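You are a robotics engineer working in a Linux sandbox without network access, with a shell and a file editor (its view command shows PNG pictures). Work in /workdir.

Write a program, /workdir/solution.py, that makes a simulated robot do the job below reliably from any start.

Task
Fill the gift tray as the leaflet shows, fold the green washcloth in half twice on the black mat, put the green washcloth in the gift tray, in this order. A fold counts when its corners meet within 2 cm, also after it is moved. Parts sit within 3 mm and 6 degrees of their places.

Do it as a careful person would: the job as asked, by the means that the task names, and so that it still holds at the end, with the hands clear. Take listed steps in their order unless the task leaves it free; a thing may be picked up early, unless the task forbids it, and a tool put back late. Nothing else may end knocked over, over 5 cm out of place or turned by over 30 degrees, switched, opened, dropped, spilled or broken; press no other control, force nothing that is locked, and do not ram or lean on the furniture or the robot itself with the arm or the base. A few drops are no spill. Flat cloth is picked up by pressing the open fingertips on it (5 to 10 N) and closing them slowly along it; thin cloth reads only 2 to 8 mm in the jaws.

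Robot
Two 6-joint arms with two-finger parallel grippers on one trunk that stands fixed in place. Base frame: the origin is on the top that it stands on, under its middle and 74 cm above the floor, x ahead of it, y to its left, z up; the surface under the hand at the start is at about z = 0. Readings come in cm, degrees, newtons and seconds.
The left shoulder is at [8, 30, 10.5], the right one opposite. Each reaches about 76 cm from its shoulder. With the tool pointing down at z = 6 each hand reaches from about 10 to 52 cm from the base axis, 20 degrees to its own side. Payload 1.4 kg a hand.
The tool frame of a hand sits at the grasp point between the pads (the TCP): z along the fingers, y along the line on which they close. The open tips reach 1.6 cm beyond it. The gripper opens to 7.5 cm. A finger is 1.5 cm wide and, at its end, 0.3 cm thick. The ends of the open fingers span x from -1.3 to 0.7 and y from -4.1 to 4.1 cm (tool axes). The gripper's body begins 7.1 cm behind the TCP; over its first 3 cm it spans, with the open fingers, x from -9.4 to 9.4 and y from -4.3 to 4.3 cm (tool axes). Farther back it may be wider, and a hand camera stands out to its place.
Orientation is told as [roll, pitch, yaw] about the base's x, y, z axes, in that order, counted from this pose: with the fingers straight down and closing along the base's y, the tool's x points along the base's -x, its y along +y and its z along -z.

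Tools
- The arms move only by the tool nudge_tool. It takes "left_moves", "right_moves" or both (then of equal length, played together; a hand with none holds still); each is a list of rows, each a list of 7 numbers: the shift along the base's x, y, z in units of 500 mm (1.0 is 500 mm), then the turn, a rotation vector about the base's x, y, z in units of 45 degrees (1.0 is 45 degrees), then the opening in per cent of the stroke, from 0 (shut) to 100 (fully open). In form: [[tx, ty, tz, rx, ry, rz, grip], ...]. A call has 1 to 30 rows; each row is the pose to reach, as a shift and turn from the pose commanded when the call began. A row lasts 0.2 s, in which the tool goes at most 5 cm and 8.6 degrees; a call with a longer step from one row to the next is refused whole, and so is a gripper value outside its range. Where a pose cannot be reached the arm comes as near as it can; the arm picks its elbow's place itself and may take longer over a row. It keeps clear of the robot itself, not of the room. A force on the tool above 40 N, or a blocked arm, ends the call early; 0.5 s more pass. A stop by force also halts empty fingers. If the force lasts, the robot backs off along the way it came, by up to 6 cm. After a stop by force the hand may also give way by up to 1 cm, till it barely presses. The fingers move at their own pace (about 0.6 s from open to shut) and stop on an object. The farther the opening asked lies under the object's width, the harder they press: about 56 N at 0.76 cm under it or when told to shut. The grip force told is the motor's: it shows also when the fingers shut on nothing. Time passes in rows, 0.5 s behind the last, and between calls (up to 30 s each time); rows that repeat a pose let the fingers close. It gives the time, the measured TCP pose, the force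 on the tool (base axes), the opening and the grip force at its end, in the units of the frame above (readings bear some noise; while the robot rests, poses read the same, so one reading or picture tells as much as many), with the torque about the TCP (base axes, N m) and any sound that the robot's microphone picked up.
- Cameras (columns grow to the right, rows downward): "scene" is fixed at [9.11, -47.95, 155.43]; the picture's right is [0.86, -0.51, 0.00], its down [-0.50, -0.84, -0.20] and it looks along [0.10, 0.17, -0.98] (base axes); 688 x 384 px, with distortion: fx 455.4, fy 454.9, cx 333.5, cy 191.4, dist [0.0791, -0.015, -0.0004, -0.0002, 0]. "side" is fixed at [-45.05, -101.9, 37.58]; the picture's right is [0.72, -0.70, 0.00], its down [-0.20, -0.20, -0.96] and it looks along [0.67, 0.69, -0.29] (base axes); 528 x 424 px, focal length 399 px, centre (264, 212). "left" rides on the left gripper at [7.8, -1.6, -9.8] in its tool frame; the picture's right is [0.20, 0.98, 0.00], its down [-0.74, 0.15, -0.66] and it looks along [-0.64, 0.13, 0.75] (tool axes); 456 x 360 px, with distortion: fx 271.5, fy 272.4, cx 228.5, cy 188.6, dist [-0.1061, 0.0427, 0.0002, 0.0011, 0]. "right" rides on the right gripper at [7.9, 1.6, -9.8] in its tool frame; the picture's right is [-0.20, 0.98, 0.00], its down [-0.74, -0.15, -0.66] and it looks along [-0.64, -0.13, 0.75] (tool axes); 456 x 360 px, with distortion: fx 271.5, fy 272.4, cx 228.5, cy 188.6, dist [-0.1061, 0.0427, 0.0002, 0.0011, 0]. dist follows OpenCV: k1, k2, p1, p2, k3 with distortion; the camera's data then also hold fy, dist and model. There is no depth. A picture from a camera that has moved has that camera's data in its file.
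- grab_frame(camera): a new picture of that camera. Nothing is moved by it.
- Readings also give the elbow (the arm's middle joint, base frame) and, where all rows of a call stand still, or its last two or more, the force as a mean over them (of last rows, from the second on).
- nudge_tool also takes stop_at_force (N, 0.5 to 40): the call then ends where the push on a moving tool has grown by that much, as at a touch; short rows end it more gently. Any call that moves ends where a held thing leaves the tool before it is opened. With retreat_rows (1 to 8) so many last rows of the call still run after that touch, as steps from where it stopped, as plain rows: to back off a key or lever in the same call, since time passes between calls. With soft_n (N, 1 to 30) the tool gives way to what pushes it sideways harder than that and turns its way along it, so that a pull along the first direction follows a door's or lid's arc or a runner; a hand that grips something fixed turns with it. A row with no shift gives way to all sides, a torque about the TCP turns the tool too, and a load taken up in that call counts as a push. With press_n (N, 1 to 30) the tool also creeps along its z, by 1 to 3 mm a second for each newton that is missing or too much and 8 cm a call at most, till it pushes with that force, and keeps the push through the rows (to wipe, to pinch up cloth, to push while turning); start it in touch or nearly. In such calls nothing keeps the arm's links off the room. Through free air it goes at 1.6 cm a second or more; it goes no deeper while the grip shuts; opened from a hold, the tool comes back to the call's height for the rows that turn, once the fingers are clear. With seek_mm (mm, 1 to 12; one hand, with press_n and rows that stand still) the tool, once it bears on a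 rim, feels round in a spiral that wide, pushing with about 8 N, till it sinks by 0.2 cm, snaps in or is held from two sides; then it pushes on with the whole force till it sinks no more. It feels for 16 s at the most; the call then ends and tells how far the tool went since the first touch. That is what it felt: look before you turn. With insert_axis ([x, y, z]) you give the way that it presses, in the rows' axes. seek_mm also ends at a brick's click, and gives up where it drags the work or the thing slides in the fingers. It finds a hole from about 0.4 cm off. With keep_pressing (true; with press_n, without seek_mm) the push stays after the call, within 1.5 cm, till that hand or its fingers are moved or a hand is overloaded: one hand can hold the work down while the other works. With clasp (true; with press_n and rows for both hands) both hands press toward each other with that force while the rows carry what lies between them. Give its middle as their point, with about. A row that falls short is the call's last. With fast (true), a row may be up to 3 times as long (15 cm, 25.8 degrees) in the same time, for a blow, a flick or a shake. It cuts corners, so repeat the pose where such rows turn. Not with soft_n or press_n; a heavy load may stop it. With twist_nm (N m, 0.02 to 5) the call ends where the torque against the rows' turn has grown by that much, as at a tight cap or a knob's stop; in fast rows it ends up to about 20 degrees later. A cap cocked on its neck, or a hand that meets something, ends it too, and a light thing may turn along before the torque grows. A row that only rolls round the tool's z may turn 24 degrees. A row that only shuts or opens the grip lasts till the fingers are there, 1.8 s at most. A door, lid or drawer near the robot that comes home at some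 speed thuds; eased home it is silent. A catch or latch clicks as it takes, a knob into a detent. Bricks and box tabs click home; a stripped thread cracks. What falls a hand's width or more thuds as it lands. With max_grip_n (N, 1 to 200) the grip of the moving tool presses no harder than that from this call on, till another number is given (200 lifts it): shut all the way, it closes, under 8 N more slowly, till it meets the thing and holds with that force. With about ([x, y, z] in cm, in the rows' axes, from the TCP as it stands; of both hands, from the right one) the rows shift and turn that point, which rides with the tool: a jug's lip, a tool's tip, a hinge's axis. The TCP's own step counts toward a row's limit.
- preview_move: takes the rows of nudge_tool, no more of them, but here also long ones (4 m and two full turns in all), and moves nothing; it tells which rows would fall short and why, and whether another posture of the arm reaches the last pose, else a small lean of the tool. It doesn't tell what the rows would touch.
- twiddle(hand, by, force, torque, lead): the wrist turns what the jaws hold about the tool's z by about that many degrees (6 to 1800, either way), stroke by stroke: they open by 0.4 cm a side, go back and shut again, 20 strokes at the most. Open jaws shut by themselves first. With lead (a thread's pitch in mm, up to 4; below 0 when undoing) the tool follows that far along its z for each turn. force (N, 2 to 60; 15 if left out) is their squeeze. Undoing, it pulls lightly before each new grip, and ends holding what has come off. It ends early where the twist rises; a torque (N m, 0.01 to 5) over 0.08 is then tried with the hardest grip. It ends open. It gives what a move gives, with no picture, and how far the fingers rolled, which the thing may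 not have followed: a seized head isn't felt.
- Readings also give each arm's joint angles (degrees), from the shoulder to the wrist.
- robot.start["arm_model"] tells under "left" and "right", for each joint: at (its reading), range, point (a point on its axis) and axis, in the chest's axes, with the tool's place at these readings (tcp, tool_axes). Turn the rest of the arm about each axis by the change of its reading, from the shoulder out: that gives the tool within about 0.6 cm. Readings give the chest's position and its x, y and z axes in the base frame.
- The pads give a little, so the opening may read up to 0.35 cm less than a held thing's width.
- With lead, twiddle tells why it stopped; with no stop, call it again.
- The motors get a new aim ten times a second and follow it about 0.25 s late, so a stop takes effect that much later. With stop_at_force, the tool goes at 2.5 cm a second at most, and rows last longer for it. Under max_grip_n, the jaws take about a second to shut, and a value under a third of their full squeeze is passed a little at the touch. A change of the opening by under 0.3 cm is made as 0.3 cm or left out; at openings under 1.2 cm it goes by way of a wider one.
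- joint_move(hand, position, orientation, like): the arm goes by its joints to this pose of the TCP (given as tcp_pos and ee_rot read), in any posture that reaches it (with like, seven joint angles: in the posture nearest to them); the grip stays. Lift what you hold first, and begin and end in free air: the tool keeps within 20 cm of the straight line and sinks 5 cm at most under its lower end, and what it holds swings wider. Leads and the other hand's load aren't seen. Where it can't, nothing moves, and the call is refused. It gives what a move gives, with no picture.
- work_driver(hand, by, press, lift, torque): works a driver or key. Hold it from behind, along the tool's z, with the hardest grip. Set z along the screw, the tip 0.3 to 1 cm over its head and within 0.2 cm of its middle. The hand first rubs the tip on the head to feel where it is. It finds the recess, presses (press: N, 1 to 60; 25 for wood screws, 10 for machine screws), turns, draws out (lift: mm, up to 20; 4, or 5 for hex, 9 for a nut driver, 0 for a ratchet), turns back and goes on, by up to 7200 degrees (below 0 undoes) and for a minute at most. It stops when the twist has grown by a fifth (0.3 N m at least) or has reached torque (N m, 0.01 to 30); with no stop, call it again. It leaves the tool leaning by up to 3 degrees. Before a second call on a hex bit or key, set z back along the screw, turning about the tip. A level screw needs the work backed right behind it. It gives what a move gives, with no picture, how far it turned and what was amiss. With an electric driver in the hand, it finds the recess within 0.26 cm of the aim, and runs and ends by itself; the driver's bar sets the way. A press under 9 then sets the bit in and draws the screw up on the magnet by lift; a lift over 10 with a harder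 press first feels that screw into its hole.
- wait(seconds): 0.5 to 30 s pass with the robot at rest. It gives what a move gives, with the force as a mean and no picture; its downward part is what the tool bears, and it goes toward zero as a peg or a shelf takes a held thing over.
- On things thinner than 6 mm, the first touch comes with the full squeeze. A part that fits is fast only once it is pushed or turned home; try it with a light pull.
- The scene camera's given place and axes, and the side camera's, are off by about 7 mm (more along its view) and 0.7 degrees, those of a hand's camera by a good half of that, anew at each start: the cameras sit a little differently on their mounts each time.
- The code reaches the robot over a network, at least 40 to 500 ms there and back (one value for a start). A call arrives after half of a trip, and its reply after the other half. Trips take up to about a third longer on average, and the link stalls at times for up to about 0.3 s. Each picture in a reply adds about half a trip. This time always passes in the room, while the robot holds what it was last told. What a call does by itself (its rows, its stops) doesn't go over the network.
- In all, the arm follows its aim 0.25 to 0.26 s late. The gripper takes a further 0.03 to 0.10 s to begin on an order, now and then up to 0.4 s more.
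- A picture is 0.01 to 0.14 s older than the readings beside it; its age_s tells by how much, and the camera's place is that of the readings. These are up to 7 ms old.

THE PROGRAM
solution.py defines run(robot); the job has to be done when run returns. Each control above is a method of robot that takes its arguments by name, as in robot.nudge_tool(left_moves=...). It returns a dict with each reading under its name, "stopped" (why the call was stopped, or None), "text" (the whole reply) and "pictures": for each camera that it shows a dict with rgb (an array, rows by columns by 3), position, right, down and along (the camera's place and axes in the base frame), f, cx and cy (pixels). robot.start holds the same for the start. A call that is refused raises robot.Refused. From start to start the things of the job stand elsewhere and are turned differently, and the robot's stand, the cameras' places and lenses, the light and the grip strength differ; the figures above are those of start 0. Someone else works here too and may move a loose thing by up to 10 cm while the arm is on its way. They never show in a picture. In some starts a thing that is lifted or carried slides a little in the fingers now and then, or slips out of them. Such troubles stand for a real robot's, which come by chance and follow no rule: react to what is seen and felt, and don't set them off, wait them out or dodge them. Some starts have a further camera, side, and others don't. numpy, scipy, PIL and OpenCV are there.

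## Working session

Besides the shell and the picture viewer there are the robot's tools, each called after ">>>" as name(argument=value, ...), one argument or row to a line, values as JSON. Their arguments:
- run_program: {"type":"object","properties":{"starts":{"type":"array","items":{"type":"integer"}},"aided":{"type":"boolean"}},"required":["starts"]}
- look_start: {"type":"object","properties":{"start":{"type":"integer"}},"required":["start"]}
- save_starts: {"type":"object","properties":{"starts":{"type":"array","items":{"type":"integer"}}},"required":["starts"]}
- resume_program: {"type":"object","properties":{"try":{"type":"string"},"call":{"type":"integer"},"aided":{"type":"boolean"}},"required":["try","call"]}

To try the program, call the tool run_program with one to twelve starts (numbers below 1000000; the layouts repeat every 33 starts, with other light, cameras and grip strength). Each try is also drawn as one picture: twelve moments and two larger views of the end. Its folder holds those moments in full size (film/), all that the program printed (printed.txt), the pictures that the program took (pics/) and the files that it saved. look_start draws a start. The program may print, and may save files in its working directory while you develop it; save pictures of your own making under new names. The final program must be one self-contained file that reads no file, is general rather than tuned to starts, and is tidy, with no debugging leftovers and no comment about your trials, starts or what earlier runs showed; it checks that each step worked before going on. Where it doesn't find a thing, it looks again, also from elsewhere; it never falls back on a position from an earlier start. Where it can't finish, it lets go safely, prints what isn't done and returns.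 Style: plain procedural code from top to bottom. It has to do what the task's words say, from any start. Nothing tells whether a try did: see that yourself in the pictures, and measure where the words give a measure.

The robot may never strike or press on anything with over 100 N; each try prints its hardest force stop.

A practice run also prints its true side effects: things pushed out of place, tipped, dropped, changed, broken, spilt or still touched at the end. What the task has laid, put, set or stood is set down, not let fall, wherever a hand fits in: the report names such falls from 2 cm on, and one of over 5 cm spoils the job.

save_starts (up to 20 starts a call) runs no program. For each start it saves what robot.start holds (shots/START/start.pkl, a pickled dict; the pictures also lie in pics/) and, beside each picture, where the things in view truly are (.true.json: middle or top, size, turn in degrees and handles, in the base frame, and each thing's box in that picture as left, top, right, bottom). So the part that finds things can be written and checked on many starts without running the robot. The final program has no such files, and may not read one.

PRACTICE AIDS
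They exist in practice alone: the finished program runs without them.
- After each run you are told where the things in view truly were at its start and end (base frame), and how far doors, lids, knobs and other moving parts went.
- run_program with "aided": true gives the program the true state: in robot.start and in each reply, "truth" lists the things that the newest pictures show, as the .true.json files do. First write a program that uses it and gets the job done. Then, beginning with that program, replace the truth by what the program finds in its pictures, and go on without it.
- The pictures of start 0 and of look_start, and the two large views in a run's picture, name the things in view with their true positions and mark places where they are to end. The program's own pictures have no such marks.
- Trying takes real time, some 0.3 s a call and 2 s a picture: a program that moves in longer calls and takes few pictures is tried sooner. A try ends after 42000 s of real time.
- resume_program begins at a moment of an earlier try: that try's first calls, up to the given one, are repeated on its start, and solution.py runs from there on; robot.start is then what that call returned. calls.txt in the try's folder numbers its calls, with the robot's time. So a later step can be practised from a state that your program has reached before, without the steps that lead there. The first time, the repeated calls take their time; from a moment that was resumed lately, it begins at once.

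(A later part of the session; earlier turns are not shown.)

>>> run_program(
  starts=[23,26,45,62,61,65,55,56,57,58,59,60],
  aided=true,
)

```text
start 23: the program ran to its end; ended at 590 s after 326 calls; force stops 0; side effects: none; picture: runs/018_start23/film.png
truly, at the start (base frame, cm): votive glass middle [16.5, -65.3, 1.8], turned 126.0 degrees; pink votive candle middle [41.6, -62.7, 3.4], turned 132.0 degrees; votive glass middle [44.0, -51.1, 1.8], turned 106.0 degrees; cream votive candle middle [4.8, -52.1, 3.4], turned -172.0 degrees; votive glass middle [32.6, -53.2, 1.8], turned -57.0 degrees; purple votive candle middle [24.2, -58.4, 3.4], turned 106.0 degrees; votive glass middle [51.5, -58.4, 1.8], turned 92.0 degrees; blue votive candle middle [22.4, -51.2, 3.4], turned -65.0 degrees; green washcloth middle [29.9, 1.4, 0.6], its own corners [[14.9, 15.6, 0.6], [15.6, -12.5, 0.6], [44.0, -12.3, 0.6], [43.3, 15.8, 0.6]], 100% lying open; black mat top [29.8, 1.5, 0.3], turned -90.0 degrees; gift tray top [28.8, -28.4, 0.6], turned -90.0 degrees; probe thermometer middle [9.4, -80.0, 0.9], turned 0.0 degrees; jar lid middle [12.2, -88.8, 8.4], turned -150.0 degrees; candle jar middle [12.2, -88.8, 4.5], turned -150.0 degrees; gift tray middle [28.8, -32.0, 1.4], turned -90.0 degrees; copper tray middle [9.5, -89.5, 0.7], turned -88.0 degrees
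truly, at the end (base frame, cm): votive glass middle [31.8, -42.3, 3.4], turned -157.0 degrees; pink votive candle middle [20.0, -42.3, 5.5], turned 171.0 degrees; votive glass middle [19.9, -42.3, 3.4], turned 137.0 degrees; cream votive candle middle [26.0, -42.4, 5.5], turned -78.0 degrees; votive glass middle [37.8, -42.2, 3.4], turned -14.0 degrees; purple votive candle middle [31.8, -42.3, 5.5], turned 167.0 degrees; votive glass middle [25.9, -42.3, 3.4], turned 124.0 degrees; blue votive candle middle [37.8, -42.3, 5.5], turned -1.0 degrees; green washcloth middle [29.1, -27.0, 2.0], its own corners [[23.1, -33.9, 3.6], [23.5, -34.0, 0.9], [23.2, -34.5, 1.4], [23.4, -34.6, 1.9]], 26% lying open; black mat top [29.8, 1.5, 0.3], turned -90.0 degrees; gift tray top [28.8, -28.4, 0.6], turned -90.0 degrees; probe thermometer middle [9.4, -80.0, 0.9], turned 0.0 degrees; jar lid middle [12.2, -88.8, 8.4], turned -150.0 degrees; candle jar middle [12.2, -88.8, 4.5], turned -150.0 degrees; copper tray middle [9.5, -89.5, 0.7], turned -88.0 degrees; gift tray middle [28.8, -32.0, 1.4], turned -90.0 degrees
truly, parts that move: unit button slides from 0 (shut) to 1 (open) mm: -0 at the start, -0 to -0 on the way, -0 at the end; hold button slides from 0 (shut) to 1 (open) mm: -0 at the start, -0 to -0 on the way, -0 at the end; power button slides from 0 (shut) to 1 (open) mm: -0 at the start, -0 to -0 on the way, -0 at the end
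Done: the tray is filled and the folded washcloth lies in it.

start 26: the program ran to its end; ended at 402 s after 248 calls; force stops 0; side effects: none; picture: runs/018_start26/film.png
truly, at the start (base frame, cm): votive glass middle [18.8, -70.1, 1.8], turned 124.0 degrees; pink votive candle middle [29.4, -50.7, 3.4], turned 114.0 degrees; votive glass middle [32.4, -67.8, 1.8], turned -7.0 degrees; cream votive candle middle [23.3, -59.5, 3.4], turned 79.0 degrees; votive glass middle [6.4, -47.1, 1.8], turned 127.0 degrees; purple votive candle middle [34.6, -58.3, 3.4], turned 111.0 degrees; votive glass middle [42.0, -50.8, 1.8], turned 74.0 degrees; blue votive candle middle [49.9, -60.8, 3.4], turned 43.0 degrees; green washcloth middle [29.9, 1.4, 0.6], its own corners [[14.9, 15.6, 0.6], [15.6, -12.5, 0.6], [44.0, -12.3, 0.6], [43.3, 15.8, 0.6]], 100% lying open; black mat top [29.8, 1.5, 0.3], turned -90.0 degrees; gift tray top [28.8, -28.4, 0.6], turned -90.0 degrees; unit button middle [0.8, -79.5, 1.8], slid to -0.0 (shut 0.0, open 0.1); probe thermometer middle [9.4, -80.0, 0.9], turned 0.0 degrees; power button middle [-0.2, -80.0, 1.8], slid to -0.0 (shut 0.0, open 0.1); hold button middle [0.8, -80.5, 1.8], slid to -0.0 (shut 0.0, open 0.1); jar lid middle [12.2, -88.8, 8.4], turned -150.0 degrees
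truly, at the end (base frame, cm): votive glass middle [31.7, -42.7, 3.4], turned -162.0 degrees; pink votive candle middle [19.8, -42.8, 5.5], turned 151.0 degrees; votive glass middle [19.7, -42.8, 3.4], turned 46.0 degrees; cream votive candle middle [25.8, -42.7, 5.5], turned -154.0 degrees; votive glass middle [25.8, -42.7, 3.4], turned -129.0 degrees; purple votive candle middle [31.7, -42.6, 5.5], turned 178.0 degrees; votive glass middle [37.7, -42.5, 3.4], turned 105.0 degrees; blue votive candle middle [37.7, -42.5, 5.5], turned 79.0 degrees; green washcloth middle [28.7, -27.7, 1.9], its own corners [[23.1, -34.6, 3.6], [23.3, -34.9, 0.9], [23.0, -35.2, 1.5], [23.6, -36.1, 1.5]], 26% lying open; black mat top [29.8, 1.5, 0.3], turned -90.0 degrees; gift tray top [28.5, -28.8, 0.6], turned -89.0 degrees; probe thermometer middle [9.4, -80.0, 0.9], turned 0.0 degrees; unit button middle [0.8, -79.5, 1.8], slid to -0.0 (shut 0.0, open 0.1); hold button middle [0.8, -80.5, 1.8], slid to -0.0 (shut 0.0, open 0.1); power button middle [-0.2, -80.0, 1.8], slid to -0.0 (shut 0.0, open 0.1); jar lid middle [12.2, -88.8, 8.4], turned -150.0 degrees
truly, parts that move: unit button slides from 0 (shut) to 1 (open) mm: -0 at the start, -0 to -0 on the way, -0 at the end; power button slides from 0 (shut) to 1 (open) mm: -0 at the start, -0 to -0 on the way, -0 at the end; hold button slides from 0 (shut) to 1 (open) mm: -0 at the start, -0 to -0 on the way, -0 at the end
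Done: the tray is filled and the folded washcloth lies in it.

start 45: the program ran to its end; ended at 437 s after 245 calls; force stops 0; side effects: none; picture: runs/018_start45/film.png
truly, at the start (base frame, cm): votive glass middle [33.2, -68.7, 1.8], turned 73.0 degrees; pink votive candle middle [35.1, -57.0, 3.4], turned 92.0 degrees; votive glass middle [9.2, -55.7, 1.8], turned -161.0 degrees; cream votive candle middle [10.8, -66.2, 3.4], turned -68.0 degrees; votive glass middle [52.0, -59.1, 1.8], turned -170.0 degrees; purple votive candle middle [57.1, -51.0, 3.4], turned -74.0 degrees; votive glass middle [43.8, -52.1, 1.8], turned 131.0 degrees; blue votive candle middle [18.9, -55.1, 3.4], turned 35.0 degrees; green washcloth middle [29.9, 1.4, 0.6], its own corners [[14.9, 15.6, 0.6], [15.6, -12.5, 0.6], [44.0, -12.3, 0.6], [43.3, 15.8, 0.6]], 100% lying open; black mat top [29.8, 1.5, 0.3], turned -90.0 degrees; gift tray top [28.8, -28.4, 0.6], turned -90.0 degrees; probe thermometer middle [9.4, -80.0, 0.9], turned 0.0 degrees; jar lid middle [12.2, -88.8, 8.4], turned -150.0 degrees; candle jar middle [12.2, -88.8, 4.5], turned -150.0 degrees; copper tray middle [9.5, -89.5, 0.7], turned -88.0 degrees; plastic beaker middle [4.9, -90.0, 3.5], turned -58.0 degrees
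truly, at the end (base frame, cm): votive glass middle [25.7, -42.4, 3.4], turned 127.0 degrees; pink votive candle middle [19.8, -42.4, 5.5], turned 134.0 degrees; votive glass middle [31.8, -42.4, 3.4], turned -79.0 degrees; cream votive candle middle [25.7, -42.4, 5.5], turned 2.0 degrees; votive glass middle [19.9, -42.5, 3.4], turned -138.0 degrees; purple votive candle middle [31.8, -42.4, 5.5], turned -132.0 degrees; votive glass middle [37.8, -42.4, 3.4], turned 161.0 degrees; blue votive candle middle [37.8, -42.5, 5.5], turned 118.0 degrees; green washcloth middle [28.7, -27.5, 2.0], its own corners [[23.4, -34.4, 3.4], [23.5, -34.9, 0.9], [23.2, -35.2, 1.4], [24.2, -35.8, 1.6]], 26% lying open; black mat top [29.8, 1.5, 0.3], turned -90.0 degrees; gift tray top [28.8, -28.5, 0.6], turned -90.0 degrees; probe thermometer middle [9.4, -80.0, 0.9], turned 0.0 degrees; jar lid middle [12.2, -88.8, 8.4], turned -150.0 degrees; candle jar middle [12.2, -88.8, 4.5], turned -150.0 degrees; copper tray middle [9.5, -89.5, 0.7], turned -88.0 degrees; gift tray middle [28.8, -32.1, 1.4], turned -90.0 degrees
truly, parts that move: unit button slides from 0 (shut) to 1 (open) mm: -0 at the start, -0 to -0 on the way, -0 at the end; hold button slides from 0 (shut) to 1 (open) mm: -0 at the start, -0 to -0 on the way, -0 at the end; power button slides from 0 (shut) to 1 (open) mm: -0 at the start, -0 to -0 on the way, -0 at the end
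Done: the tray is filled and the folded washcloth lies in it.

start 62: the program ran to its end; ended at 121 s after 65 calls; force stops 0; side effects: none; picture: runs/018_start62/film.png
truly, at the start (base frame, cm): votive glass middle [37.6, -60.3, 1.8], turned 96.0 degrees; pink votive candle middle [40.0, -52.7, 3.4], turned 1.0 degrees; votive glass middle [19.3, -59.5, 1.8], turned -60.0 degrees; cream votive candle middle [27.9, -56.9, 3.4], turned 72.0 degrees; votive glass middle [27.1, -70.3, 1.8], turned -16.0 degrees; purple votive candle middle [54.5, -62.4, 3.4], turned -153.0 degrees; votive glass middle [57.0, -51.4, 1.8], turned -6.0 degrees; blue votive candle middle [10.2, -55.3, 3.4], turned -36.0 degrees; green washcloth middle [29.9, 1.4, 0.6], its own corners [[14.9, 15.6, 0.6], [15.6, -12.5, 0.6], [44.0, -12.3, 0.6], [43.3, 15.8, 0.6]], 100% lying open; black mat top [29.8, 1.5, 0.3], turned -90.0 degrees; gift tray top [28.8, -28.4, 0.6], turned -90.0 degrees; probe thermometer middle [9.4, -80.0, 0.9], turned 0.0 degrees; jar lid middle [12.2, -88.8, 8.4], turned -150.0 degrees; candle jar middle [12.2, -88.8, 4.5], turned -150.0 degrees; gift tray middle [28.8, -32.0, 1.4], turned -90.0 degrees; copper tray middle [9.5, -89.5, 0.7], turned -88.0 degrees
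truly, at the end (base frame, cm): votive glass middle [25.7, -42.3, 3.4], turned 146.0 degrees; pink votive candle middle [40.0, -52.7, 3.4], turned 1.0 degrees; votive glass middle [37.8, -42.3, 3.4], turned 8.0 degrees; cream votive candle middle [27.9, -56.9, 3.4], turned 72.0 degrees; votive glass middle [31.9, -42.3, 3.4], turned 52.0 degrees; purple votive candle middle [54.5, -62.4, 3.4], turned -153.0 degrees; votive glass middle [57.0, -51.4, 1.8], turned -6.0 degrees; blue votive candle middle [10.2, -55.3, 3.4], turned -36.0 degrees; green washcloth middle [29.9, 1.4, 0.6], its own corners [[14.9, 15.6, 0.6], [15.6, -12.5, 0.6], [44.0, -12.3, 0.6], [43.3, 15.8, 0.6]], 100% lying open; black mat top [29.8, 1.5, 0.3], turned -90.0 degrees; gift tray top [28.8, -28.4, 0.6], turned -90.0 degrees; probe thermometer middle [9.4, -80.0, 0.9], turned 0.0 degrees; jar lid middle [12.2, -88.8, 8.4], turned -150.0 degrees; candle jar middle [12.2, -88.8, 4.5], turned -150.0 degrees; copper tray middle [9.5, -89.5, 0.7], turned -88.0 degrees; gift tray middle [28.8, -32.0, 1.4], turned -90.0 degrees
truly, parts that move: unit button slides from 0 (shut) to 1 (open) mm: -0 at the start, -0 to -0 on the way, -0 at the end; hold button slides from 0 (shut) to 1 (open) mm: -0 at the start, -0 to -0 on the way, -0 at the end; power button slides from 0 (shut) to 1 (open) mm: -0 at the start, -0 to -0 on the way, -0 at the end
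Not done: fill the gift tray, fold the washcloth, fold it again, put it in the tray (there is no room to take the glass).

start 61: the program ran to its end; ended at 390 s after 230 calls; force stops 0; side effects: none; picture: runs/018_start61/film.png
truly, at the start (base frame, cm): votive glass middle [5.6, -55.9, 1.8], turned 51.0 degrees; pink votive candle middle [30.5, -72.5, 3.4], turned 38.0 degrees; votive glass middle [14.4, -55.9, 1.8], turned 95.0 degrees; cream votive candle middle [2.8, -47.3, 3.4], turned -3.0 degrees; votive glass middle [36.2, -51.5, 1.8], turned -168.0 degrees; purple votive candle middle [50.4, -58.6, 3.4], turned 89.0 degrees; votive glass middle [50.9, -51.4, 1.8], turned 20.0 degrees; blue votive candle middle [5.8, -66.2, 3.4], turned 65.0 degrees; green washcloth middle [29.9, 1.4, 0.6], its own corners [[14.9, 15.6, 0.6], [15.6, -12.5, 0.6], [44.0, -12.3, 0.6], [43.3, 15.8, 0.6]], 100% lying open; black mat top [29.8, 1.5, 0.3], turned -90.0 degrees; gift tray top [28.8, -28.4, 0.6], turned -90.0 degrees; probe thermometer middle [9.4, -80.0, 0.9], turned 0.0 degrees; jar lid middle [12.2, -88.8, 8.4], turned -150.0 degrees; candle jar middle [12.2, -88.8, 4.5], turned -150.0 degrees; copper tray middle [9.5, -89.5, 0.7], turned -88.0 degrees; plastic beaker middle [4.9, -90.0, 3.5], turned -58.0 degrees
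truly, at the end (base frame, cm): votive glass middle [31.9, -42.7, 3.4], turned 145.0 degrees; pink votive candle middle [19.9, -43.1, 5.5], turned 124.0 degrees; votive glass middle [25.9, -43.0, 3.4], turned 167.0 degrees; cream votive candle middle [25.9, -42.9, 5.5], turned 97.0 degrees; votive glass middle [37.9, -42.6, 3.4], turned -132.0 degrees; purple votive candle middle [32.0, -42.6, 5.5], turned 122.0 degrees; votive glass middle [19.9, -43.1, 3.4], turned 77.0 degrees; blue votive candle middle [37.9, -42.7, 5.5], turned 156.0 degrees; green washcloth middle [28.9, -27.8, 2.0], its own corners [[23.4, -34.8, 3.6], [24.0, -35.2, 0.9], [23.5, -35.3, 1.5], [24.0, -36.2, 1.6]], 26% lying open; black mat top [29.8, 1.5, 0.3], turned -90.0 degrees; gift tray top [28.6, -29.0, 0.6], turned -89.0 degrees; probe thermometer middle [9.4, -80.0, 0.9], turned 0.0 degrees; jar lid middle [12.2, -88.8, 8.4], turned -150.0 degrees; candle jar middle [12.2, -88.8, 4.5], turned -150.0 degrees; gift tray middle [28.7, -32.6, 1.4], turned -89.0 degrees; copper tray middle [9.5, -89.5, 0.7], turned -88.0 degrees
truly, parts that move: unit button slides from 0 (shut) to 1 (open) mm: -0 at the start, -0 to -0 on the way, -0 at the end; hold button slides from 0 (shut) to 1 (open) mm: -0 at the start, -0 to -0 on the way, -0 at the end; power button slides from 0 (shut) to 1 (open) mm: -0 at the start, -0 to -0 on the way, -0 at the end
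Done: the tray is filled and the folded washcloth lies in it.

start 65: the program ran to its end; ended at 465 s after 228 calls; force stops 0; side effects: none; picture: runs/018_start65/film.png
truly, at the start (base frame, cm): votive glass middle [6.6, -61.7, 1.8], turned 54.0 degrees; pink votive candle middle [28.3, -56.4, 3.4], turned -27.0 degrees; votive glass middle [37.4, -64.8, 1.8], turned 26.0 degrees; cream votive candle middle [7.7, -46.2, 3.4], turned 87.0 degrees; votive glass middle [26.0, -71.5, 1.8], turned -13.0 degrees; purple votive candle middle [48.9, -50.2, 3.4], turned -93.0 degrees; votive glass middle [57.6, -52.9, 1.8], turned 99.0 degrees; blue votive candle middle [38.7, -50.5, 3.4], turned 155.0 degrees; green washcloth middle [29.9, 1.4, 0.6], its own corners [[14.9, 15.6, 0.6], [15.6, -12.5, 0.6], [44.0, -12.3, 0.6], [43.3, 15.8, 0.6]], 100% lying open; black mat top [29.8, 1.5, 0.3], turned -90.0 degrees; gift tray top [28.8, -28.4, 0.6], turned -90.0 degrees; probe thermometer middle [9.4, -80.0, 0.9], turned 0.0 degrees; jar lid middle [12.2, -88.8, 8.4], turned -150.0 degrees; candle jar middle [12.2, -88.8, 4.5], turned -150.0 degrees; copper tray middle [9.5, -89.5, 0.7], turned -88.0 degrees; gift tray middle [28.8, -32.0, 1.4], turned -90.0 degrees
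truly, at the end (base frame, cm): votive glass middle [37.8, -42.2, 3.4], turned 143.0 degrees; pink votive candle middle [19.8, -42.2, 5.5], turned 24.0 degrees; votive glass middle [25.7, -42.3, 3.4], turned 75.0 degrees; cream votive candle middle [25.7, -42.2, 5.5], turned -180.0 degrees; votive glass middle [31.8, -42.2, 3.4], turned 51.0 degrees; purple votive candle middle [31.6, -42.2, 5.5], turned -62.0 degrees; votive glass middle [19.8, -42.3, 3.4], turned 73.0 degrees; blue votive candle middle [37.7, -42.2, 5.5], turned -167.0 degrees; green washcloth middle [28.9, -27.2, 2.0], its own corners [[23.0, -34.0, 3.6], [23.6, -34.4, 0.9], [23.1, -34.5, 1.5], [23.6, -35.4, 1.6]], 26% lying open; black mat top [29.8, 1.5, 0.3], turned -90.0 degrees; gift tray top [28.8, -28.4, 0.6], turned -90.0 degrees; probe thermometer middle [9.4, -80.0, 0.9], turned 0.0 degrees; jar lid middle [12.2, -88.8, 8.4], turned -150.0 degrees; candle jar middle [12.2, -88.8, 4.5], turned -150.0 degrees; gift tray middle [28.8, -32.0, 1.4], turned -90.0 degrees; copper tray middle [9.5, -89.5, 0.7], turned -88.0 degrees
truly, parts that move: unit button slides from 0 (shut) to 1 (open) mm: -0 at the start, -0 to -0 on the way, -0 at the end; hold button slides from 0 (shut) to 1 (open) mm: -0 at the start, -0 to -0 on the way, -0 at the end; power button slides from 0 (shut) to 1 (open) mm: -0 at the start, -0 to -0 on the way, -0 at the end
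Done: the tray is filled and the folded washcloth lies in it.

start 55: the program ran to its end; ended at 387 s after 235 calls; force stops 0; side effects: none; picture: runs/018_start55/film.png
truly, at the start (base frame, cm): votive glass middle [7.1, -53.8, 1.8], turned 128.0 degrees; pink votive candle middle [39.0, -52.1, 3.4], turned 131.0 degrees; votive glass middle [21.2, -73.0, 1.8], turned 26.0 degrees; cream votive candle middle [23.7, -63.2, 3.4], turned -125.0 degrees; votive glass middle [42.8, -60.9, 1.8], turned 90.0 degrees; purple votive candle middle [29.6, -51.5, 3.4], turned -169.0 degrees; votive glass middle [50.1, -53.9, 1.8], turned 158.0 degrees; blue votive candle middle [29.4, -71.4, 3.4], turned -92.0 degrees; green washcloth middle [29.9, 1.4, 0.6], its own corners [[14.9, 15.6, 0.6], [15.6, -12.5, 0.6], [44.0, -12.3, 0.6], [43.3, 15.8, 0.6]], 100% lying open; black mat top [29.8, 1.5, 0.3], turned -90.0 degrees; gift tray top [28.8, -28.4, 0.6], turned -90.0 degrees; probe thermometer middle [9.4, -80.0, 0.9], turned 0.0 degrees; gift tray middle [28.8, -32.0, 1.4], turned -90.0 degrees; jar lid middle [12.2, -88.8, 8.4], turned -150.0 degrees; candle jar middle [12.2, -88.8, 4.5], turned -150.0 degrees; plastic beaker middle [4.9, -90.0, 3.5], turned -58.0 degrees
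truly, at the end (base frame, cm): votive glass middle [37.9, -42.3, 3.4], turned -144.0 degrees; pink votive candle middle [19.9, -42.5, 5.5], turned 166.0 degrees; votive glass middle [25.8, -42.5, 3.4], turned 98.0 degrees; cream votive candle middle [25.9, -42.5, 5.5], turned -82.0 degrees; votive glass middle [31.8, -42.4, 3.4], turned 130.0 degrees; purple votive candle middle [31.9, -42.4, 5.5], turned -125.0 degrees; votive glass middle [19.8, -42.6, 3.4], turned -173.0 degrees; blue votive candle middle [37.9, -42.2, 5.5], turned -53.0 degrees; green washcloth middle [28.9, -27.6, 2.0], its own corners [[23.1, -34.9, 3.2], [23.4, -34.2, 0.9], [23.6, -35.2, 1.1], [23.3, -35.4, 1.6]], 27% lying open; black mat top [29.8, 1.5, 0.3], turned -90.0 degrees; gift tray top [28.7, -28.6, 0.6], turned -89.0 degrees; probe thermometer middle [9.4, -80.0, 0.9], turned 0.0 degrees; gift tray middle [28.7, -32.2, 1.4], turned -89.0 degrees; jar lid middle [12.2, -88.8, 8.4], turned -150.0 degrees; candle jar middle [12.2, -88.8, 4.5], turned -150.0 degrees; plastic beaker middle [4.9, -90.0, 3.5], turned -58.0 degrees
truly, parts that move: unit button slides from 0 (shut) to 1 (open) mm: -0 at the start, -0 to -0 on the way, -0 at the end; hold button slides from 0 (shut) to 1 (open) mm: -0 at the start, -0 to -0 on the way, -0 at the end; power button slides from 0 (shut) to 1 (open) mm: -0 at the start, -0 to -0 on the way, -0 at the end
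Done: the tray is filled and the folded washcloth lies in it.

start 56: the program ran to its end; ended at 370 s after 224 calls; force stops 0; side effects: none; picture: runs/018_start56/film.png
truly, at the start (base frame, cm): votive glass middle [16.5, -65.3, 1.8], turned 126.0 degrees; pink votive candle middle [41.6, -62.7, 3.4], turned 132.0 degrees; votive glass middle [44.0, -51.1, 1.8], turned 106.0 degrees; cream votive candle middle [4.8, -52.1, 3.4], turned -172.0 degrees; votive glass middle [32.6, -53.2, 1.8], turned -57.0 degrees; purple votive candle middle [24.2, -58.4, 3.4], turned 106.0 degrees; votive glass middle [51.5, -58.4, 1.8], turned 92.0 degrees; blue votive candle middle [22.4, -51.2, 3.4], turned -65.0 degrees; green washcloth middle [29.9, 1.4, 0.6], its own corners [[14.9, 15.6, 0.6], [15.6, -12.5, 0.6], [44.0, -12.3, 0.6], [43.3, 15.8, 0.6]], 100% lying open; black mat top [29.8, 1.5, 0.3], turned -90.0 degrees; gift tray top [28.8, -28.4, 0.6], turned -90.0 degrees; probe thermometer middle [9.4, -80.0, 0.9], turned 0.0 degrees; jar lid middle [12.2, -88.8, 8.4], turned -150.0 degrees; candle jar middle [12.2, -88.8, 4.5], turned -150.0 degrees; gift tray middle [28.8, -32.0, 1.4], turned -90.0 degrees; copper tray middle [9.5, -89.5, 0.7], turned -88.0 degrees
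truly, at the end (base frame, cm): votive glass middle [25.8, -42.9, 3.4], turned -158.0 degrees; pink votive candle middle [19.8, -43.1, 5.5], turned 168.0 degrees; votive glass middle [37.9, -42.5, 3.4], turned 138.0 degrees; cream votive candle middle [25.8, -42.9, 5.5], turned -76.0 degrees; votive glass middle [31.8, -42.8, 3.4], turned -14.0 degrees; purple votive candle middle [31.9, -42.7, 5.5], turned -172.0 degrees; votive glass middle [19.8, -43.0, 3.4], turned 125.0 degrees; blue votive candle middle [37.8, -42.5, 5.5], turned 10.0 degrees; green washcloth middle [28.9, -27.6, 2.0], its own corners [[22.9, -34.5, 3.7], [23.3, -34.6, 0.9], [22.9, -34.5, 1.9], [23.4, -35.3, 2.1]], 26% lying open; black mat top [29.8, 1.5, 0.3], turned -90.0 degrees; gift tray top [28.4, -28.9, 0.6], turned -88.0 degrees; probe thermometer middle [9.4, -80.0, 0.9], turned 0.0 degrees; jar lid middle [12.2, -88.8, 8.4], turned -150.0 degrees; candle jar middle [12.2, -88.8, 4.5], turned -150.0 degrees; gift tray middle [28.5, -32.5, 1.4], turned -88.0 degrees; copper tray middle [9.5, -89.5, 0.7], turned -88.0 degrees
truly, parts that move: unit button slides from 0 (shut) to 1 (open) mm: -0 at the start, -0 to -0 on the way, -0 at the end; hold button slides from 0 (shut) to 1 (open) mm: -0 at the start, -0 to -0 on the way, -0 at the end; power button slides from 0 (shut) to 1 (open) mm: -0 at the start, -0 to -0 on the way, -0 at the end
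Done: the tray is filled and the folded washcloth lies in it.

start 57: the program ran to its end; ended at 441 s after 251 calls; force stops 0; side effects: none; picture: runs/018_start57/film.png
truly, at the start (base frame, cm): votive glass middle [41.0, -30.2, 1.8], turned -65.0 degrees; pink votive candle middle [24.4, -38.7, 3.4], turned -125.0 degrees; votive glass middle [58.9, -28.3, 1.8], turned 29.0 degrees; cream votive candle middle [9.3, -12.8, 3.4], turned 41.0 degrees; votive glass middle [33.8, -42.2, 1.8], turned 137.0 degrees; purple votive candle middle [50.1, -20.2, 3.4], turned 82.0 degrees; votive glass middle [41.8, -22.2, 1.8], turned 89.0 degrees; blue votive candle middle [26.7, -23.9, 3.4], turned -41.0 degrees; green washcloth middle [30.2, 30.5, 0.6], its own corners [[15.0, 44.4, 0.6], [16.2, 16.3, 0.6], [44.5, 17.1, 0.6], [43.4, 45.2, 0.6]], 100% lying open; black mat top [29.8, 31.5, 0.3], turned -90.0 degrees; gift tray top [28.8, 1.6, 0.6], turned -90.0 degrees; gift tray middle [28.8, -2.0, 1.4], turned -90.0 degrees; leaflet middle [56.7, 5.0, 13.3], turned -90.0 degrees; waxed wick middle [72.0, -30.7, 6.5], turned 90.0 degrees; waxed wick middle [72.0, -25.9, 6.5], turned 90.0 degrees; waxed wick middle [72.0, -35.5, 6.5], turned 90.0 degrees
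truly, at the end (base frame, cm): votive glass middle [25.8, -12.3, 3.4], turned -63.0 degrees; pink votive candle middle [19.8, -12.4, 5.5], turned -99.0 degrees; votive glass middle [19.8, -12.4, 3.4], turned 30.0 degrees; cream votive candle middle [25.8, -12.4, 5.5], turned -38.0 degrees; votive glass middle [37.8, -12.3, 3.4], turned 163.0 degrees; purple votive candle middle [31.8, -12.5, 5.5], turned 38.0 degrees; votive glass middle [31.8, -12.4, 3.4], turned 66.0 degrees; blue votive candle middle [37.7, -12.2, 5.5], turned -56.0 degrees; green washcloth middle [29.6, 3.0, 2.0], its own corners [[24.1, -3.9, 3.2], [24.3, -4.4, 0.9], [24.2, -4.1, 1.5], [23.8, -5.2, 1.6]], 26% lying open; black mat top [29.8, 31.5, 0.3], turned -90.0 degrees; gift tray top [28.8, 1.6, 0.6], turned -90.0 degrees; gift tray middle [28.8, -2.0, 1.4], turned -90.0 degrees; leaflet middle [56.7, 5.1, 13.3], turned -90.0 degrees; waxed wick middle [72.0, -30.7, 6.5], turned 90.0 degrees; waxed wick middle [72.0, -25.9, 6.5], turned 90.0 degrees; waxed wick middle [72.0, -35.5, 6.5], turned 90.0 degrees
truly, parts that move: power button slides from 0 (shut) to 1 (open) mm: -0 at the start, -0 to -0 on the way, -0 at the end; unit button slides from 0 (shut) to 1 (open) mm: -0 at the start, -0 to -0 on the way, -0 at the end; hold button slides from 0 (shut) to 1 (open) mm: -0 at the start, -0 to -0 on the way, -0 at the end
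Done: the tray is filled and the folded washcloth lies in it.

start 58: the program ran to its end; ended at 482 s after 258 calls; force stops 0; side effects: none; picture: runs/018_start58/film.png
truly, at the start (base frame, cm): votive glass middle [22.7, -61.2, 1.8], turned -150.0 degrees; pink votive candle middle [47.2, -66.7, 3.4], turned 139.0 degrees; votive glass middle [32.9, -62.6, 1.8], turned 65.0 degrees; cream votive candle middle [21.2, -54.1, 3.4], turned 2.0 degrees; votive glass middle [8.9, -51.2, 1.8], turned 58.0 degrees; purple votive candle middle [39.6, -53.8, 3.4], turned 29.0 degrees; votive glass middle [59.4, -57.9, 1.8], turned -24.0 degrees; blue votive candle middle [2.6, -61.7, 3.4], turned 15.0 degrees; green washcloth middle [29.9, 1.4, 0.6], its own corners [[14.9, 15.6, 0.6], [15.6, -12.5, 0.6], [44.0, -12.3, 0.6], [43.3, 15.8, 0.6]], 100% lying open; black mat top [29.8, 1.5, 0.3], turned -90.0 degrees; gift tray top [28.8, -28.4, 0.6], turned -90.0 degrees; probe thermometer middle [9.4, -80.0, 0.9], turned 0.0 degrees; jar lid middle [12.2, -88.8, 8.4], turned -150.0 degrees; candle jar middle [12.2, -88.8, 4.5], turned -150.0 degrees; copper tray middle [9.5, -89.5, 0.7], turned -88.0 degrees; plastic beaker middle [4.9, -90.0, 3.5], turned -58.0 degrees
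truly, at the end (base frame, cm): votive glass middle [37.8, -42.4, 3.4], turned -87.0 degrees; pink votive candle middle [19.8, -42.3, 5.5], turned 172.0 degrees; votive glass middle [25.8, -42.3, 3.4], turned 116.0 degrees; cream votive candle middle [25.9, -42.3, 5.5], turned 61.0 degrees; votive glass middle [31.7, -42.3, 3.4], turned 141.0 degrees; purple votive candle middle [31.7, -42.3, 5.5], turned 65.0 degrees; votive glass middle [19.8, -42.2, 3.4], turned -26.0 degrees; blue votive candle middle [37.8, -42.3, 5.5], turned 113.0 degrees; green washcloth middle [29.1, -27.2, 2.0], its own corners [[23.0, -34.2, 3.6], [23.5, -33.9, 0.9], [23.1, -34.6, 1.3], [23.2, -34.8, 1.8]], 26% lying open; black mat top [29.8, 1.5, 0.3], turned -90.0 degrees; gift tray top [28.8, -28.4, 0.6], turned -90.0 degrees; probe thermometer middle [9.4, -80.0, 0.9], turned 0.0 degrees; jar lid middle [12.2, -88.8, 8.4], turned -150.0 degrees; candle jar middle [12.2, -88.8, 4.5], turned -150.0 degrees; copper tray middle [9.5, -89.5, 0.7], turned -88.0 degrees; gift tray middle [28.8, -32.0, 1.4], turned -90.0 degrees
truly, parts that move: unit button slides from 0 (shut) to 1 (open) mm: -0 at the start, -0 to -0 on the way, -0 at the end; hold button slides from 0 (shut) to 1 (open) mm: -0 at the start, -0 to -0 on the way, -0 at the end; power button slides from 0 (shut) to 1 (open) mm: -0 at the start, -0 to -0 on the way, -0 at the end
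Done: the tray is filled and the folded washcloth lies in it.

start 59: the program ran to its end; ended at 368 s after 175 calls; force stops 0; side effects: none; picture: runs/018_start59/film.png
truly, at the start (base frame, cm): votive glass middle [18.8, -70.1, 1.8], turned 124.0 degrees; pink votive candle middle [29.4, -50.7, 3.4], turned 114.0 degrees; votive glass middle [32.4, -67.8, 1.8], turned -7.0 degrees; cream votive candle middle [23.3, -59.5, 3.4], turned 79.0 degrees; votive glass middle [6.4, -47.1, 1.8], turned 127.0 degrees; purple votive candle middle [34.6, -58.3, 3.4], turned 111.0 degrees; votive glass middle [42.0, -50.8, 1.8], turned 74.0 degrees; blue votive candle middle [49.9, -60.8, 3.4], turned 43.0 degrees; green washcloth middle [29.9, 1.4, 0.6], its own corners [[14.9, 15.6, 0.6], [15.6, -12.5, 0.6], [44.0, -12.3, 0.6], [43.3, 15.8, 0.6]], 100% lying open; black mat top [29.8, 1.5, 0.3], turned -90.0 degrees; gift tray top [28.8, -28.4, 0.6], turned -90.0 degrees; unit button middle [0.8, -79.5, 1.8], slid to -0.0 (shut 0.0, open 0.1); probe thermometer middle [9.4, -80.0, 0.9], turned 0.0 degrees; power button middle [-0.2, -80.0, 1.8], slid to -0.0 (shut 0.0, open 0.1); hold button middle [0.8, -80.5, 1.8], slid to -0.0 (shut 0.0, open 0.1); jar lid middle [12.2, -88.8, 8.4], turned -150.0 degrees
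truly, at the end (base frame, cm): votive glass middle [37.8, -42.4, 3.4], turned -165.0 degrees; pink votive candle middle [29.4, -50.7, 3.4], turned 114.0 degrees; votive glass middle [19.9, -42.7, 3.4], turned 48.0 degrees; cream votive candle middle [23.3, -59.5, 3.4], turned 79.0 degrees; votive glass middle [25.7, -42.5, 3.4], turned -136.0 degrees; purple votive candle middle [34.6, -58.3, 3.4], turned 111.0 degrees; votive glass middle [31.8, -42.4, 3.4], turned 104.0 degrees; blue votive candle middle [49.9, -60.8, 3.4], turned 43.0 degrees; green washcloth middle [29.9, 1.4, 0.6], its own corners [[14.9, 15.6, 0.6], [15.6, -12.5, 0.6], [44.0, -12.3, 0.6], [43.3, 15.8, 0.6]], 100% lying open; black mat top [29.8, 1.5, 0.3], turned -90.0 degrees; gift tray top [28.5, -28.7, 0.6], turned -89.0 degrees; unit button middle [0.8, -79.5, 1.8], slid to -0.0 (shut 0.0, open 0.1); probe thermometer middle [9.4, -80.0, 0.9], turned 0.0 degrees; hold button middle [0.8, -80.5, 1.8], slid to -0.0 (shut 0.0, open 0.1); jar lid middle [12.2, -88.8, 8.4], turned -150.0 degrees; candle jar middle [12.2, -88.8, 4.5], turned -150.0 degrees
truly, parts that move: unit button slides from 0 (shut) to 1 (open) mm: -0 at the start, -0 to -0 on the way, -0 at the end; power button slides from 0 (shut) to 1 (open) mm: -0 at the start, -0 to -0 on the way, -0 at the end; hold button slides from 0 (shut) to 1 (open) mm: -0 at the start, -0 to -0 on the way, -0 at the end
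Not done: fill the gift tray, fold the washcloth, fold it again, put it in the tray (the glass is not in its place).

start 60: the program ran to its end; ended at 398 s after 237 calls; force stops 0; side effects: none; picture: runs/018_start60/film.png
truly, at the start (base frame, cm): votive glass middle [37.2, -66.7, 1.8], turned -118.0 degrees; pink votive candle middle [39.4, -55.2, 3.4], turned -24.0 degrees; votive glass middle [7.3, -65.7, 1.8], turned -45.0 degrees; cream votive candle middle [32.2, -51.5, 3.4], turned -145.0 degrees; votive glass middle [14.0, -56.3, 1.8], turned -57.0 degrees; purple votive candle middle [23.1, -56.1, 3.4], turned 66.0 degrees; votive glass middle [28.8, -68.6, 1.8], turned -114.0 degrees; blue votive candle middle [46.8, -50.1, 3.4], turned 132.0 degrees; green washcloth middle [29.9, 1.4, 0.6], its own corners [[14.9, 15.6, 0.6], [15.6, -12.5, 0.6], [44.0, -12.3, 0.6], [43.3, 15.8, 0.6]], 100% lying open; black mat top [29.8, 1.5, 0.3], turned -90.0 degrees; gift tray top [28.8, -28.4, 0.6], turned -90.0 degrees; probe thermometer middle [9.4, -80.0, 0.9], turned 0.0 degrees; jar lid middle [12.2, -88.8, 8.4], turned -150.0 degrees; candle jar middle [12.2, -88.8, 4.5], turned -150.0 degrees; plastic beaker middle [4.9, -90.0, 3.5], turned -58.0 degrees; copper tray middle [9.5, -89.5, 0.7], turned -88.0 degrees
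truly, at the end (base frame, cm): votive glass middle [19.7, -42.3, 3.4], turned -73.0 degrees; pink votive candle middle [19.8, -42.3, 5.5], turned -8.0 degrees; votive glass middle [31.7, -42.3, 3.4], turned 44.0 degrees; cream votive candle middle [25.8, -42.3, 5.5], turned -106.0 degrees; votive glass middle [25.8, -42.3, 3.4], turned 38.0 degrees; purple votive candle middle [31.8, -42.3, 5.5], turned 125.0 degrees; votive glass middle [37.8, -42.3, 3.4], turned -55.0 degrees; blue votive candle middle [37.8, -42.3, 5.5], turned 157.0 degrees; green washcloth middle [29.1, -27.2, 2.0], its own corners [[23.2, -34.0, 3.6], [23.7, -34.1, 0.9], [23.2, -34.7, 1.4], [23.4, -34.8, 1.9]], 26% lying open; black mat top [29.8, 1.5, 0.3], turned -90.0 degrees; gift tray top [28.8, -28.4, 0.6], turned -90.0 degrees; probe thermometer middle [9.4, -80.0, 0.9], turned 0.0 degrees; jar lid middle [12.2, -88.8, 8.4], turned -150.0 degrees; candle jar middle [12.2, -88.8, 4.5], turned -150.0 degrees; plastic beaker middle [4.9, -90.0, 3.5], turned -58.0 degrees; copper tray middle [9.5, -89.5, 0.7], turned -88.0 degrees
truly, parts that move: unit button slides from 0 (shut) to 1 (open) mm: -0 at the start, -0 to -0 on the way, -0 at the end; hold button slides from 0 (shut) to 1 (open) mm: -0 at the start, -0 to -0 on the way, -0 at the end; power button slides from 0 (shut) to 1 (open) mm: -0 at the start, -0 to -0 on the way, -0 at the end
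Done: the tray is filled and the folded washcloth lies in it.
```

```bash
cd /workdir; python3 sm.py 018 p; python3 sm.py 018 c; grep -n "placed\|lowered\|took\|bring\|sought" runs/018_start59/out.txt | tail -n 24 | cut -c1-200
```

```text
23 gl 2:0.05 gl 5:-0.04 gl gl 3:0.05 gl 5:0.07 gl gl- gl- gl gl 5:0.05 bl 3:-0.06 pu 2:-0.09 cr 4:-0.01 pi 3:0.12 PRINT Done: the tray is filled and the folded washcloth lies in it.
26 gl 2:0.03 gl 4:0.06 gl 5:0.03 gl 2:0.05 bl 4:-0.17 bl 2:-0.04 pu 2:0.14 cr cr 5:0.14 pi 2:0.03 PRINT Done: the tray is filled and the folded washcloth lies in it.
45 gl 3:0.05 gl 3:0.07 gl 2:0.17 gl 2:0.06 gl 2:0.08 bl 2:0.03 pu 2:0.11 pu 2:0.03 cr- cr 2:-0.00 pi 2:0.04 PRINT Done: the tray is filled and the folded washcloth lies in it.
55 gl 5:0.16 gl 2:-0.03 gl 2:0.09 gl 4:0.09 bl 3:-0.06 pu 3:-0.04 cr 2:-0.05 pi 3:-0.02 PRINT Done: the tray is filled and the folded washcloth lies in it.
56 gl 2:0.04 gl 4:-0.09 gl 2:0.00 gl 2:0.18 bl 2:-0.02 pu 4:-0.00 cr 2:-0.02 pi pi- pi 2:-0.04 PRINT Done: the tray is filled and the folded washcloth lies in it.
57 gl 3:0.12 gl 2:-0.02 gl 3:-0.01 gl 3:0.01 gl 2:0.03 bl 3:-0.00 pu 3:0.03 pu 3:-0.02 cr 2:0.04 pi 3:0.03 PRINT Done: the tray is filled and the folded washcloth lies in it.
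58 gl 2:-0.03 gl 3:-0.00 gl 2:0.04 gl 2:0.15 gl 2:0.03 bl 3:-0.01 pu 2:-0.03 cr 2:0.03 pi 5:0.07 pi 2:0.07 PRINT Done: the tray is filled and the folded washcloth lies in it.
59 gl 3:0.04 gl 2:-0.04 gl 2:-0.10 gl 4:0.16 gl- PRINT Not done: fill the gift tray, fold the washcloth, fold it again, put it in the tray (the glass is not in its place).
60 gl 3:0.05 gl 2:-0.01 gl- gl gl 2:-0.03 gl 2:0.02 bl 2:-0.08 pu pu 2:-0.04 cr 2:-0.00 pi 2:-0.01 PRINT Done: the tray is filled and the folded washcloth lies in it.
61 gl 2:0.05 gl 2:-0.07 gl 2:0.06 gl- gl 3:0.27 bl 2:-0.07 pu 2:-0.09 pu 4:0.01 cr 2:0.02 pi 2:-0.05 PRINT Done: the tray is filled and the folded washcloth lies in it.
62 gl 2:0.04 gl 4:-0.07 gl 2:-0.06 gl- PRINT Not done: fill the gift tray, fold the washcloth, fold it again, put it in the tray (there is no room to take the glass).
65 gl 3:0.00 gl 2:-0.05 gl 2:0.03 gl 3:0.11 gl 3:-0.05 bl 2:-0.10 pu 2:-0.06 cr 2:-0.03 pi 2:0.01 PRINT Done: the tray is filled and the folded washcloth lies in it.
23 g0.51/0.55 F1(0.0 -1.0|0.3 -0.6) g0.76 [0.4 -0.1|0.0 -0.4|0.1 -1.1]=1.1 g1.1 [-0.4 0.1|-0.3 -0.5|-0.1 -0.6]=0.8 PRINT Done: the tray is filled and the folded washcloth lies in it.
26 g0.35/0.37 F1(0.1 -0.7|0.1 -0.3) g0.79 [0.3 -0.1|-0.1 -0.2|0.0 -1.2]=1.2 g1.13 [-0.2 0.3|-0.3 -0.3|0.3 -1.2]=1.6 PRINT Done: the tray is filled and the folded washcloth lies in it.
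45 g0.51/0.36 F1(-0.1 -0.9|0.0 -0.2) g0.84 [0.5 0.2|-0.2 -0.2|0.3 -1.0]=1.2 g1.11 [-0.1 0.5|-0.3 -0.3|0.7 -0.9]=1.6 PRINT Done: the tray is filled and the folded washcloth lies in it.
55 g0.34/0.62 F1(0.1 -1.2|0.4 -0.4) g0.65 [0.3 -0.4|0.1 -0.5|-0.3 -0.9]=0.9 g1.12 [-0.3 -0.7|0.2 -1.0|-0.1 -1.2]=1.2 PRINT Done: the tray is filled and the folded washcloth lies in it.
56 g0.34/0.49 F1(0.1 -0.9|0.0 -0.2) g0.72 [0.1 0.1|-0.2 -0.1|-0.1 -1.0]=1.1 g1.12 [-0.4 0.1|-0.4 0.1|0.1 -0.7]=0.9 PRINT Done: the tray is filled and the folded washcloth lies in it.
57 g0.36/0.32 F1(-0.5 -1.2|0.6 0.4) g0.76 [0.4 0.7|0.3 0.2|-0.3 -0.5]=1.4 g1.15 [-0.2 0.5|-0.1 0.3|-0.5 -0.8]=1.3 PRINT Done: the tray is filled and the folded washcloth lies in it.
58 g0.34/0.36 F1(0.0 -0.8|0.2 -0.3) g0.83 [0.3 -0.1|-0.1 -0.4|0.0 -0.9]=0.9 g1.12 [-0.5 -0.3|-0.4 -0.7|-0.3 -0.9]=0.9 PRINT Done: the tray is filled and the folded washcloth lies in it.
59 PRINT Not done: fill the gift tray, fold the washcloth, fold it again, put it in the tray (the glass is not in its place).
60 g0.53/0.35 F1(-0.1 -0.9|-0.2 -0.1) g0.77 [0.1 0.2|-0.3 -0.1|-0.4 -0.7]=1.0 g1.12 [-0.5 0.1|-0.5 -0.6|-0.3 -0.7]=0.8 PRINT Done: the tray is filled and the folded washcloth lies in it.
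61 g0.34/0.36 F1(-0.3 -0.9|0.2 -0.4) g0.76 [0.3 -0.1|-0.1 -0.2|-0.1 -1.1]=1.1 g1.1 [-0.6 0.4|-0.5 -0.1|0.0 -1.0]=1.5 PRINT Done: the tray is filled and the folded washcloth lies in it.
62 PRINT Not done: fill the gift tray, fold the washcloth, fold it again, put it in the tray (there is no room to take the glass).
65 g0.35/0.35 F1(-0.1 -0.8|0.0 -0.3) g0.78 [0.0 0.1|-0.2 -0.2|-0.3 -1.1]=1.2 g1.11 [-0.6 0.4|-0.5 -0.1|0.0 -1.0]=1.5 PRINT Done: the tray is filled and the folded washcloth lies in it.
67:bring glass miss [-0.02  0.02 -0.16] axis [ 0.88 -0.18] reg 0.97 74
69:lowered glass depth 1.54 left -0.04
73:placed glass (array([0.02, 0.08, 0.06]), array([0.81, 0.13]), 0.79)
81:took glass True
83:#60 pic right see_held<bring<set_down
85:bring glass miss [-0.13  0.13  1.61] axis [ 0.77 -0.17] reg 0.96 95
87:#62 pic right see_held<bring<set_down
89:bring glass miss [ 0.02  0.03 -0.13] axis [ 1.26 -0.24] reg 1.00 92
91:lowered glass depth 1.57 left -0.10
95:placed glass (array([-0.13,  0.03,  0.12]), array([1.11, 0.29]), 0.92)
104:took glass True
106:#74 pic right see_held<bring<set_down
108:bring glass miss [-0.35 -0.06  1.86] axis [1.03 0.52] reg 0.87 86
110:#76 pic right see_held<bring<set_down
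112:bring glass miss [-0.02  0.13 -0.13] axis [ 0.37 -0.22] reg 0.94 80
114:#78 pic right see_held<bring<set_down
116:bring glass miss [ 0.03  0.2  -0.14] axis [ 0.14 -0.42] reg 0.93 86
118:#80 pic right see_held<bring<set_down
120:bring glass miss [-0.04  0.1  -0.14] axis [ 0.31 -0.42] reg 0.95 83
122:lowered glass depth 1.56 left 0.16
126:placed glass None
129:placed glass None
132:placed glass None
143:took glass False
```

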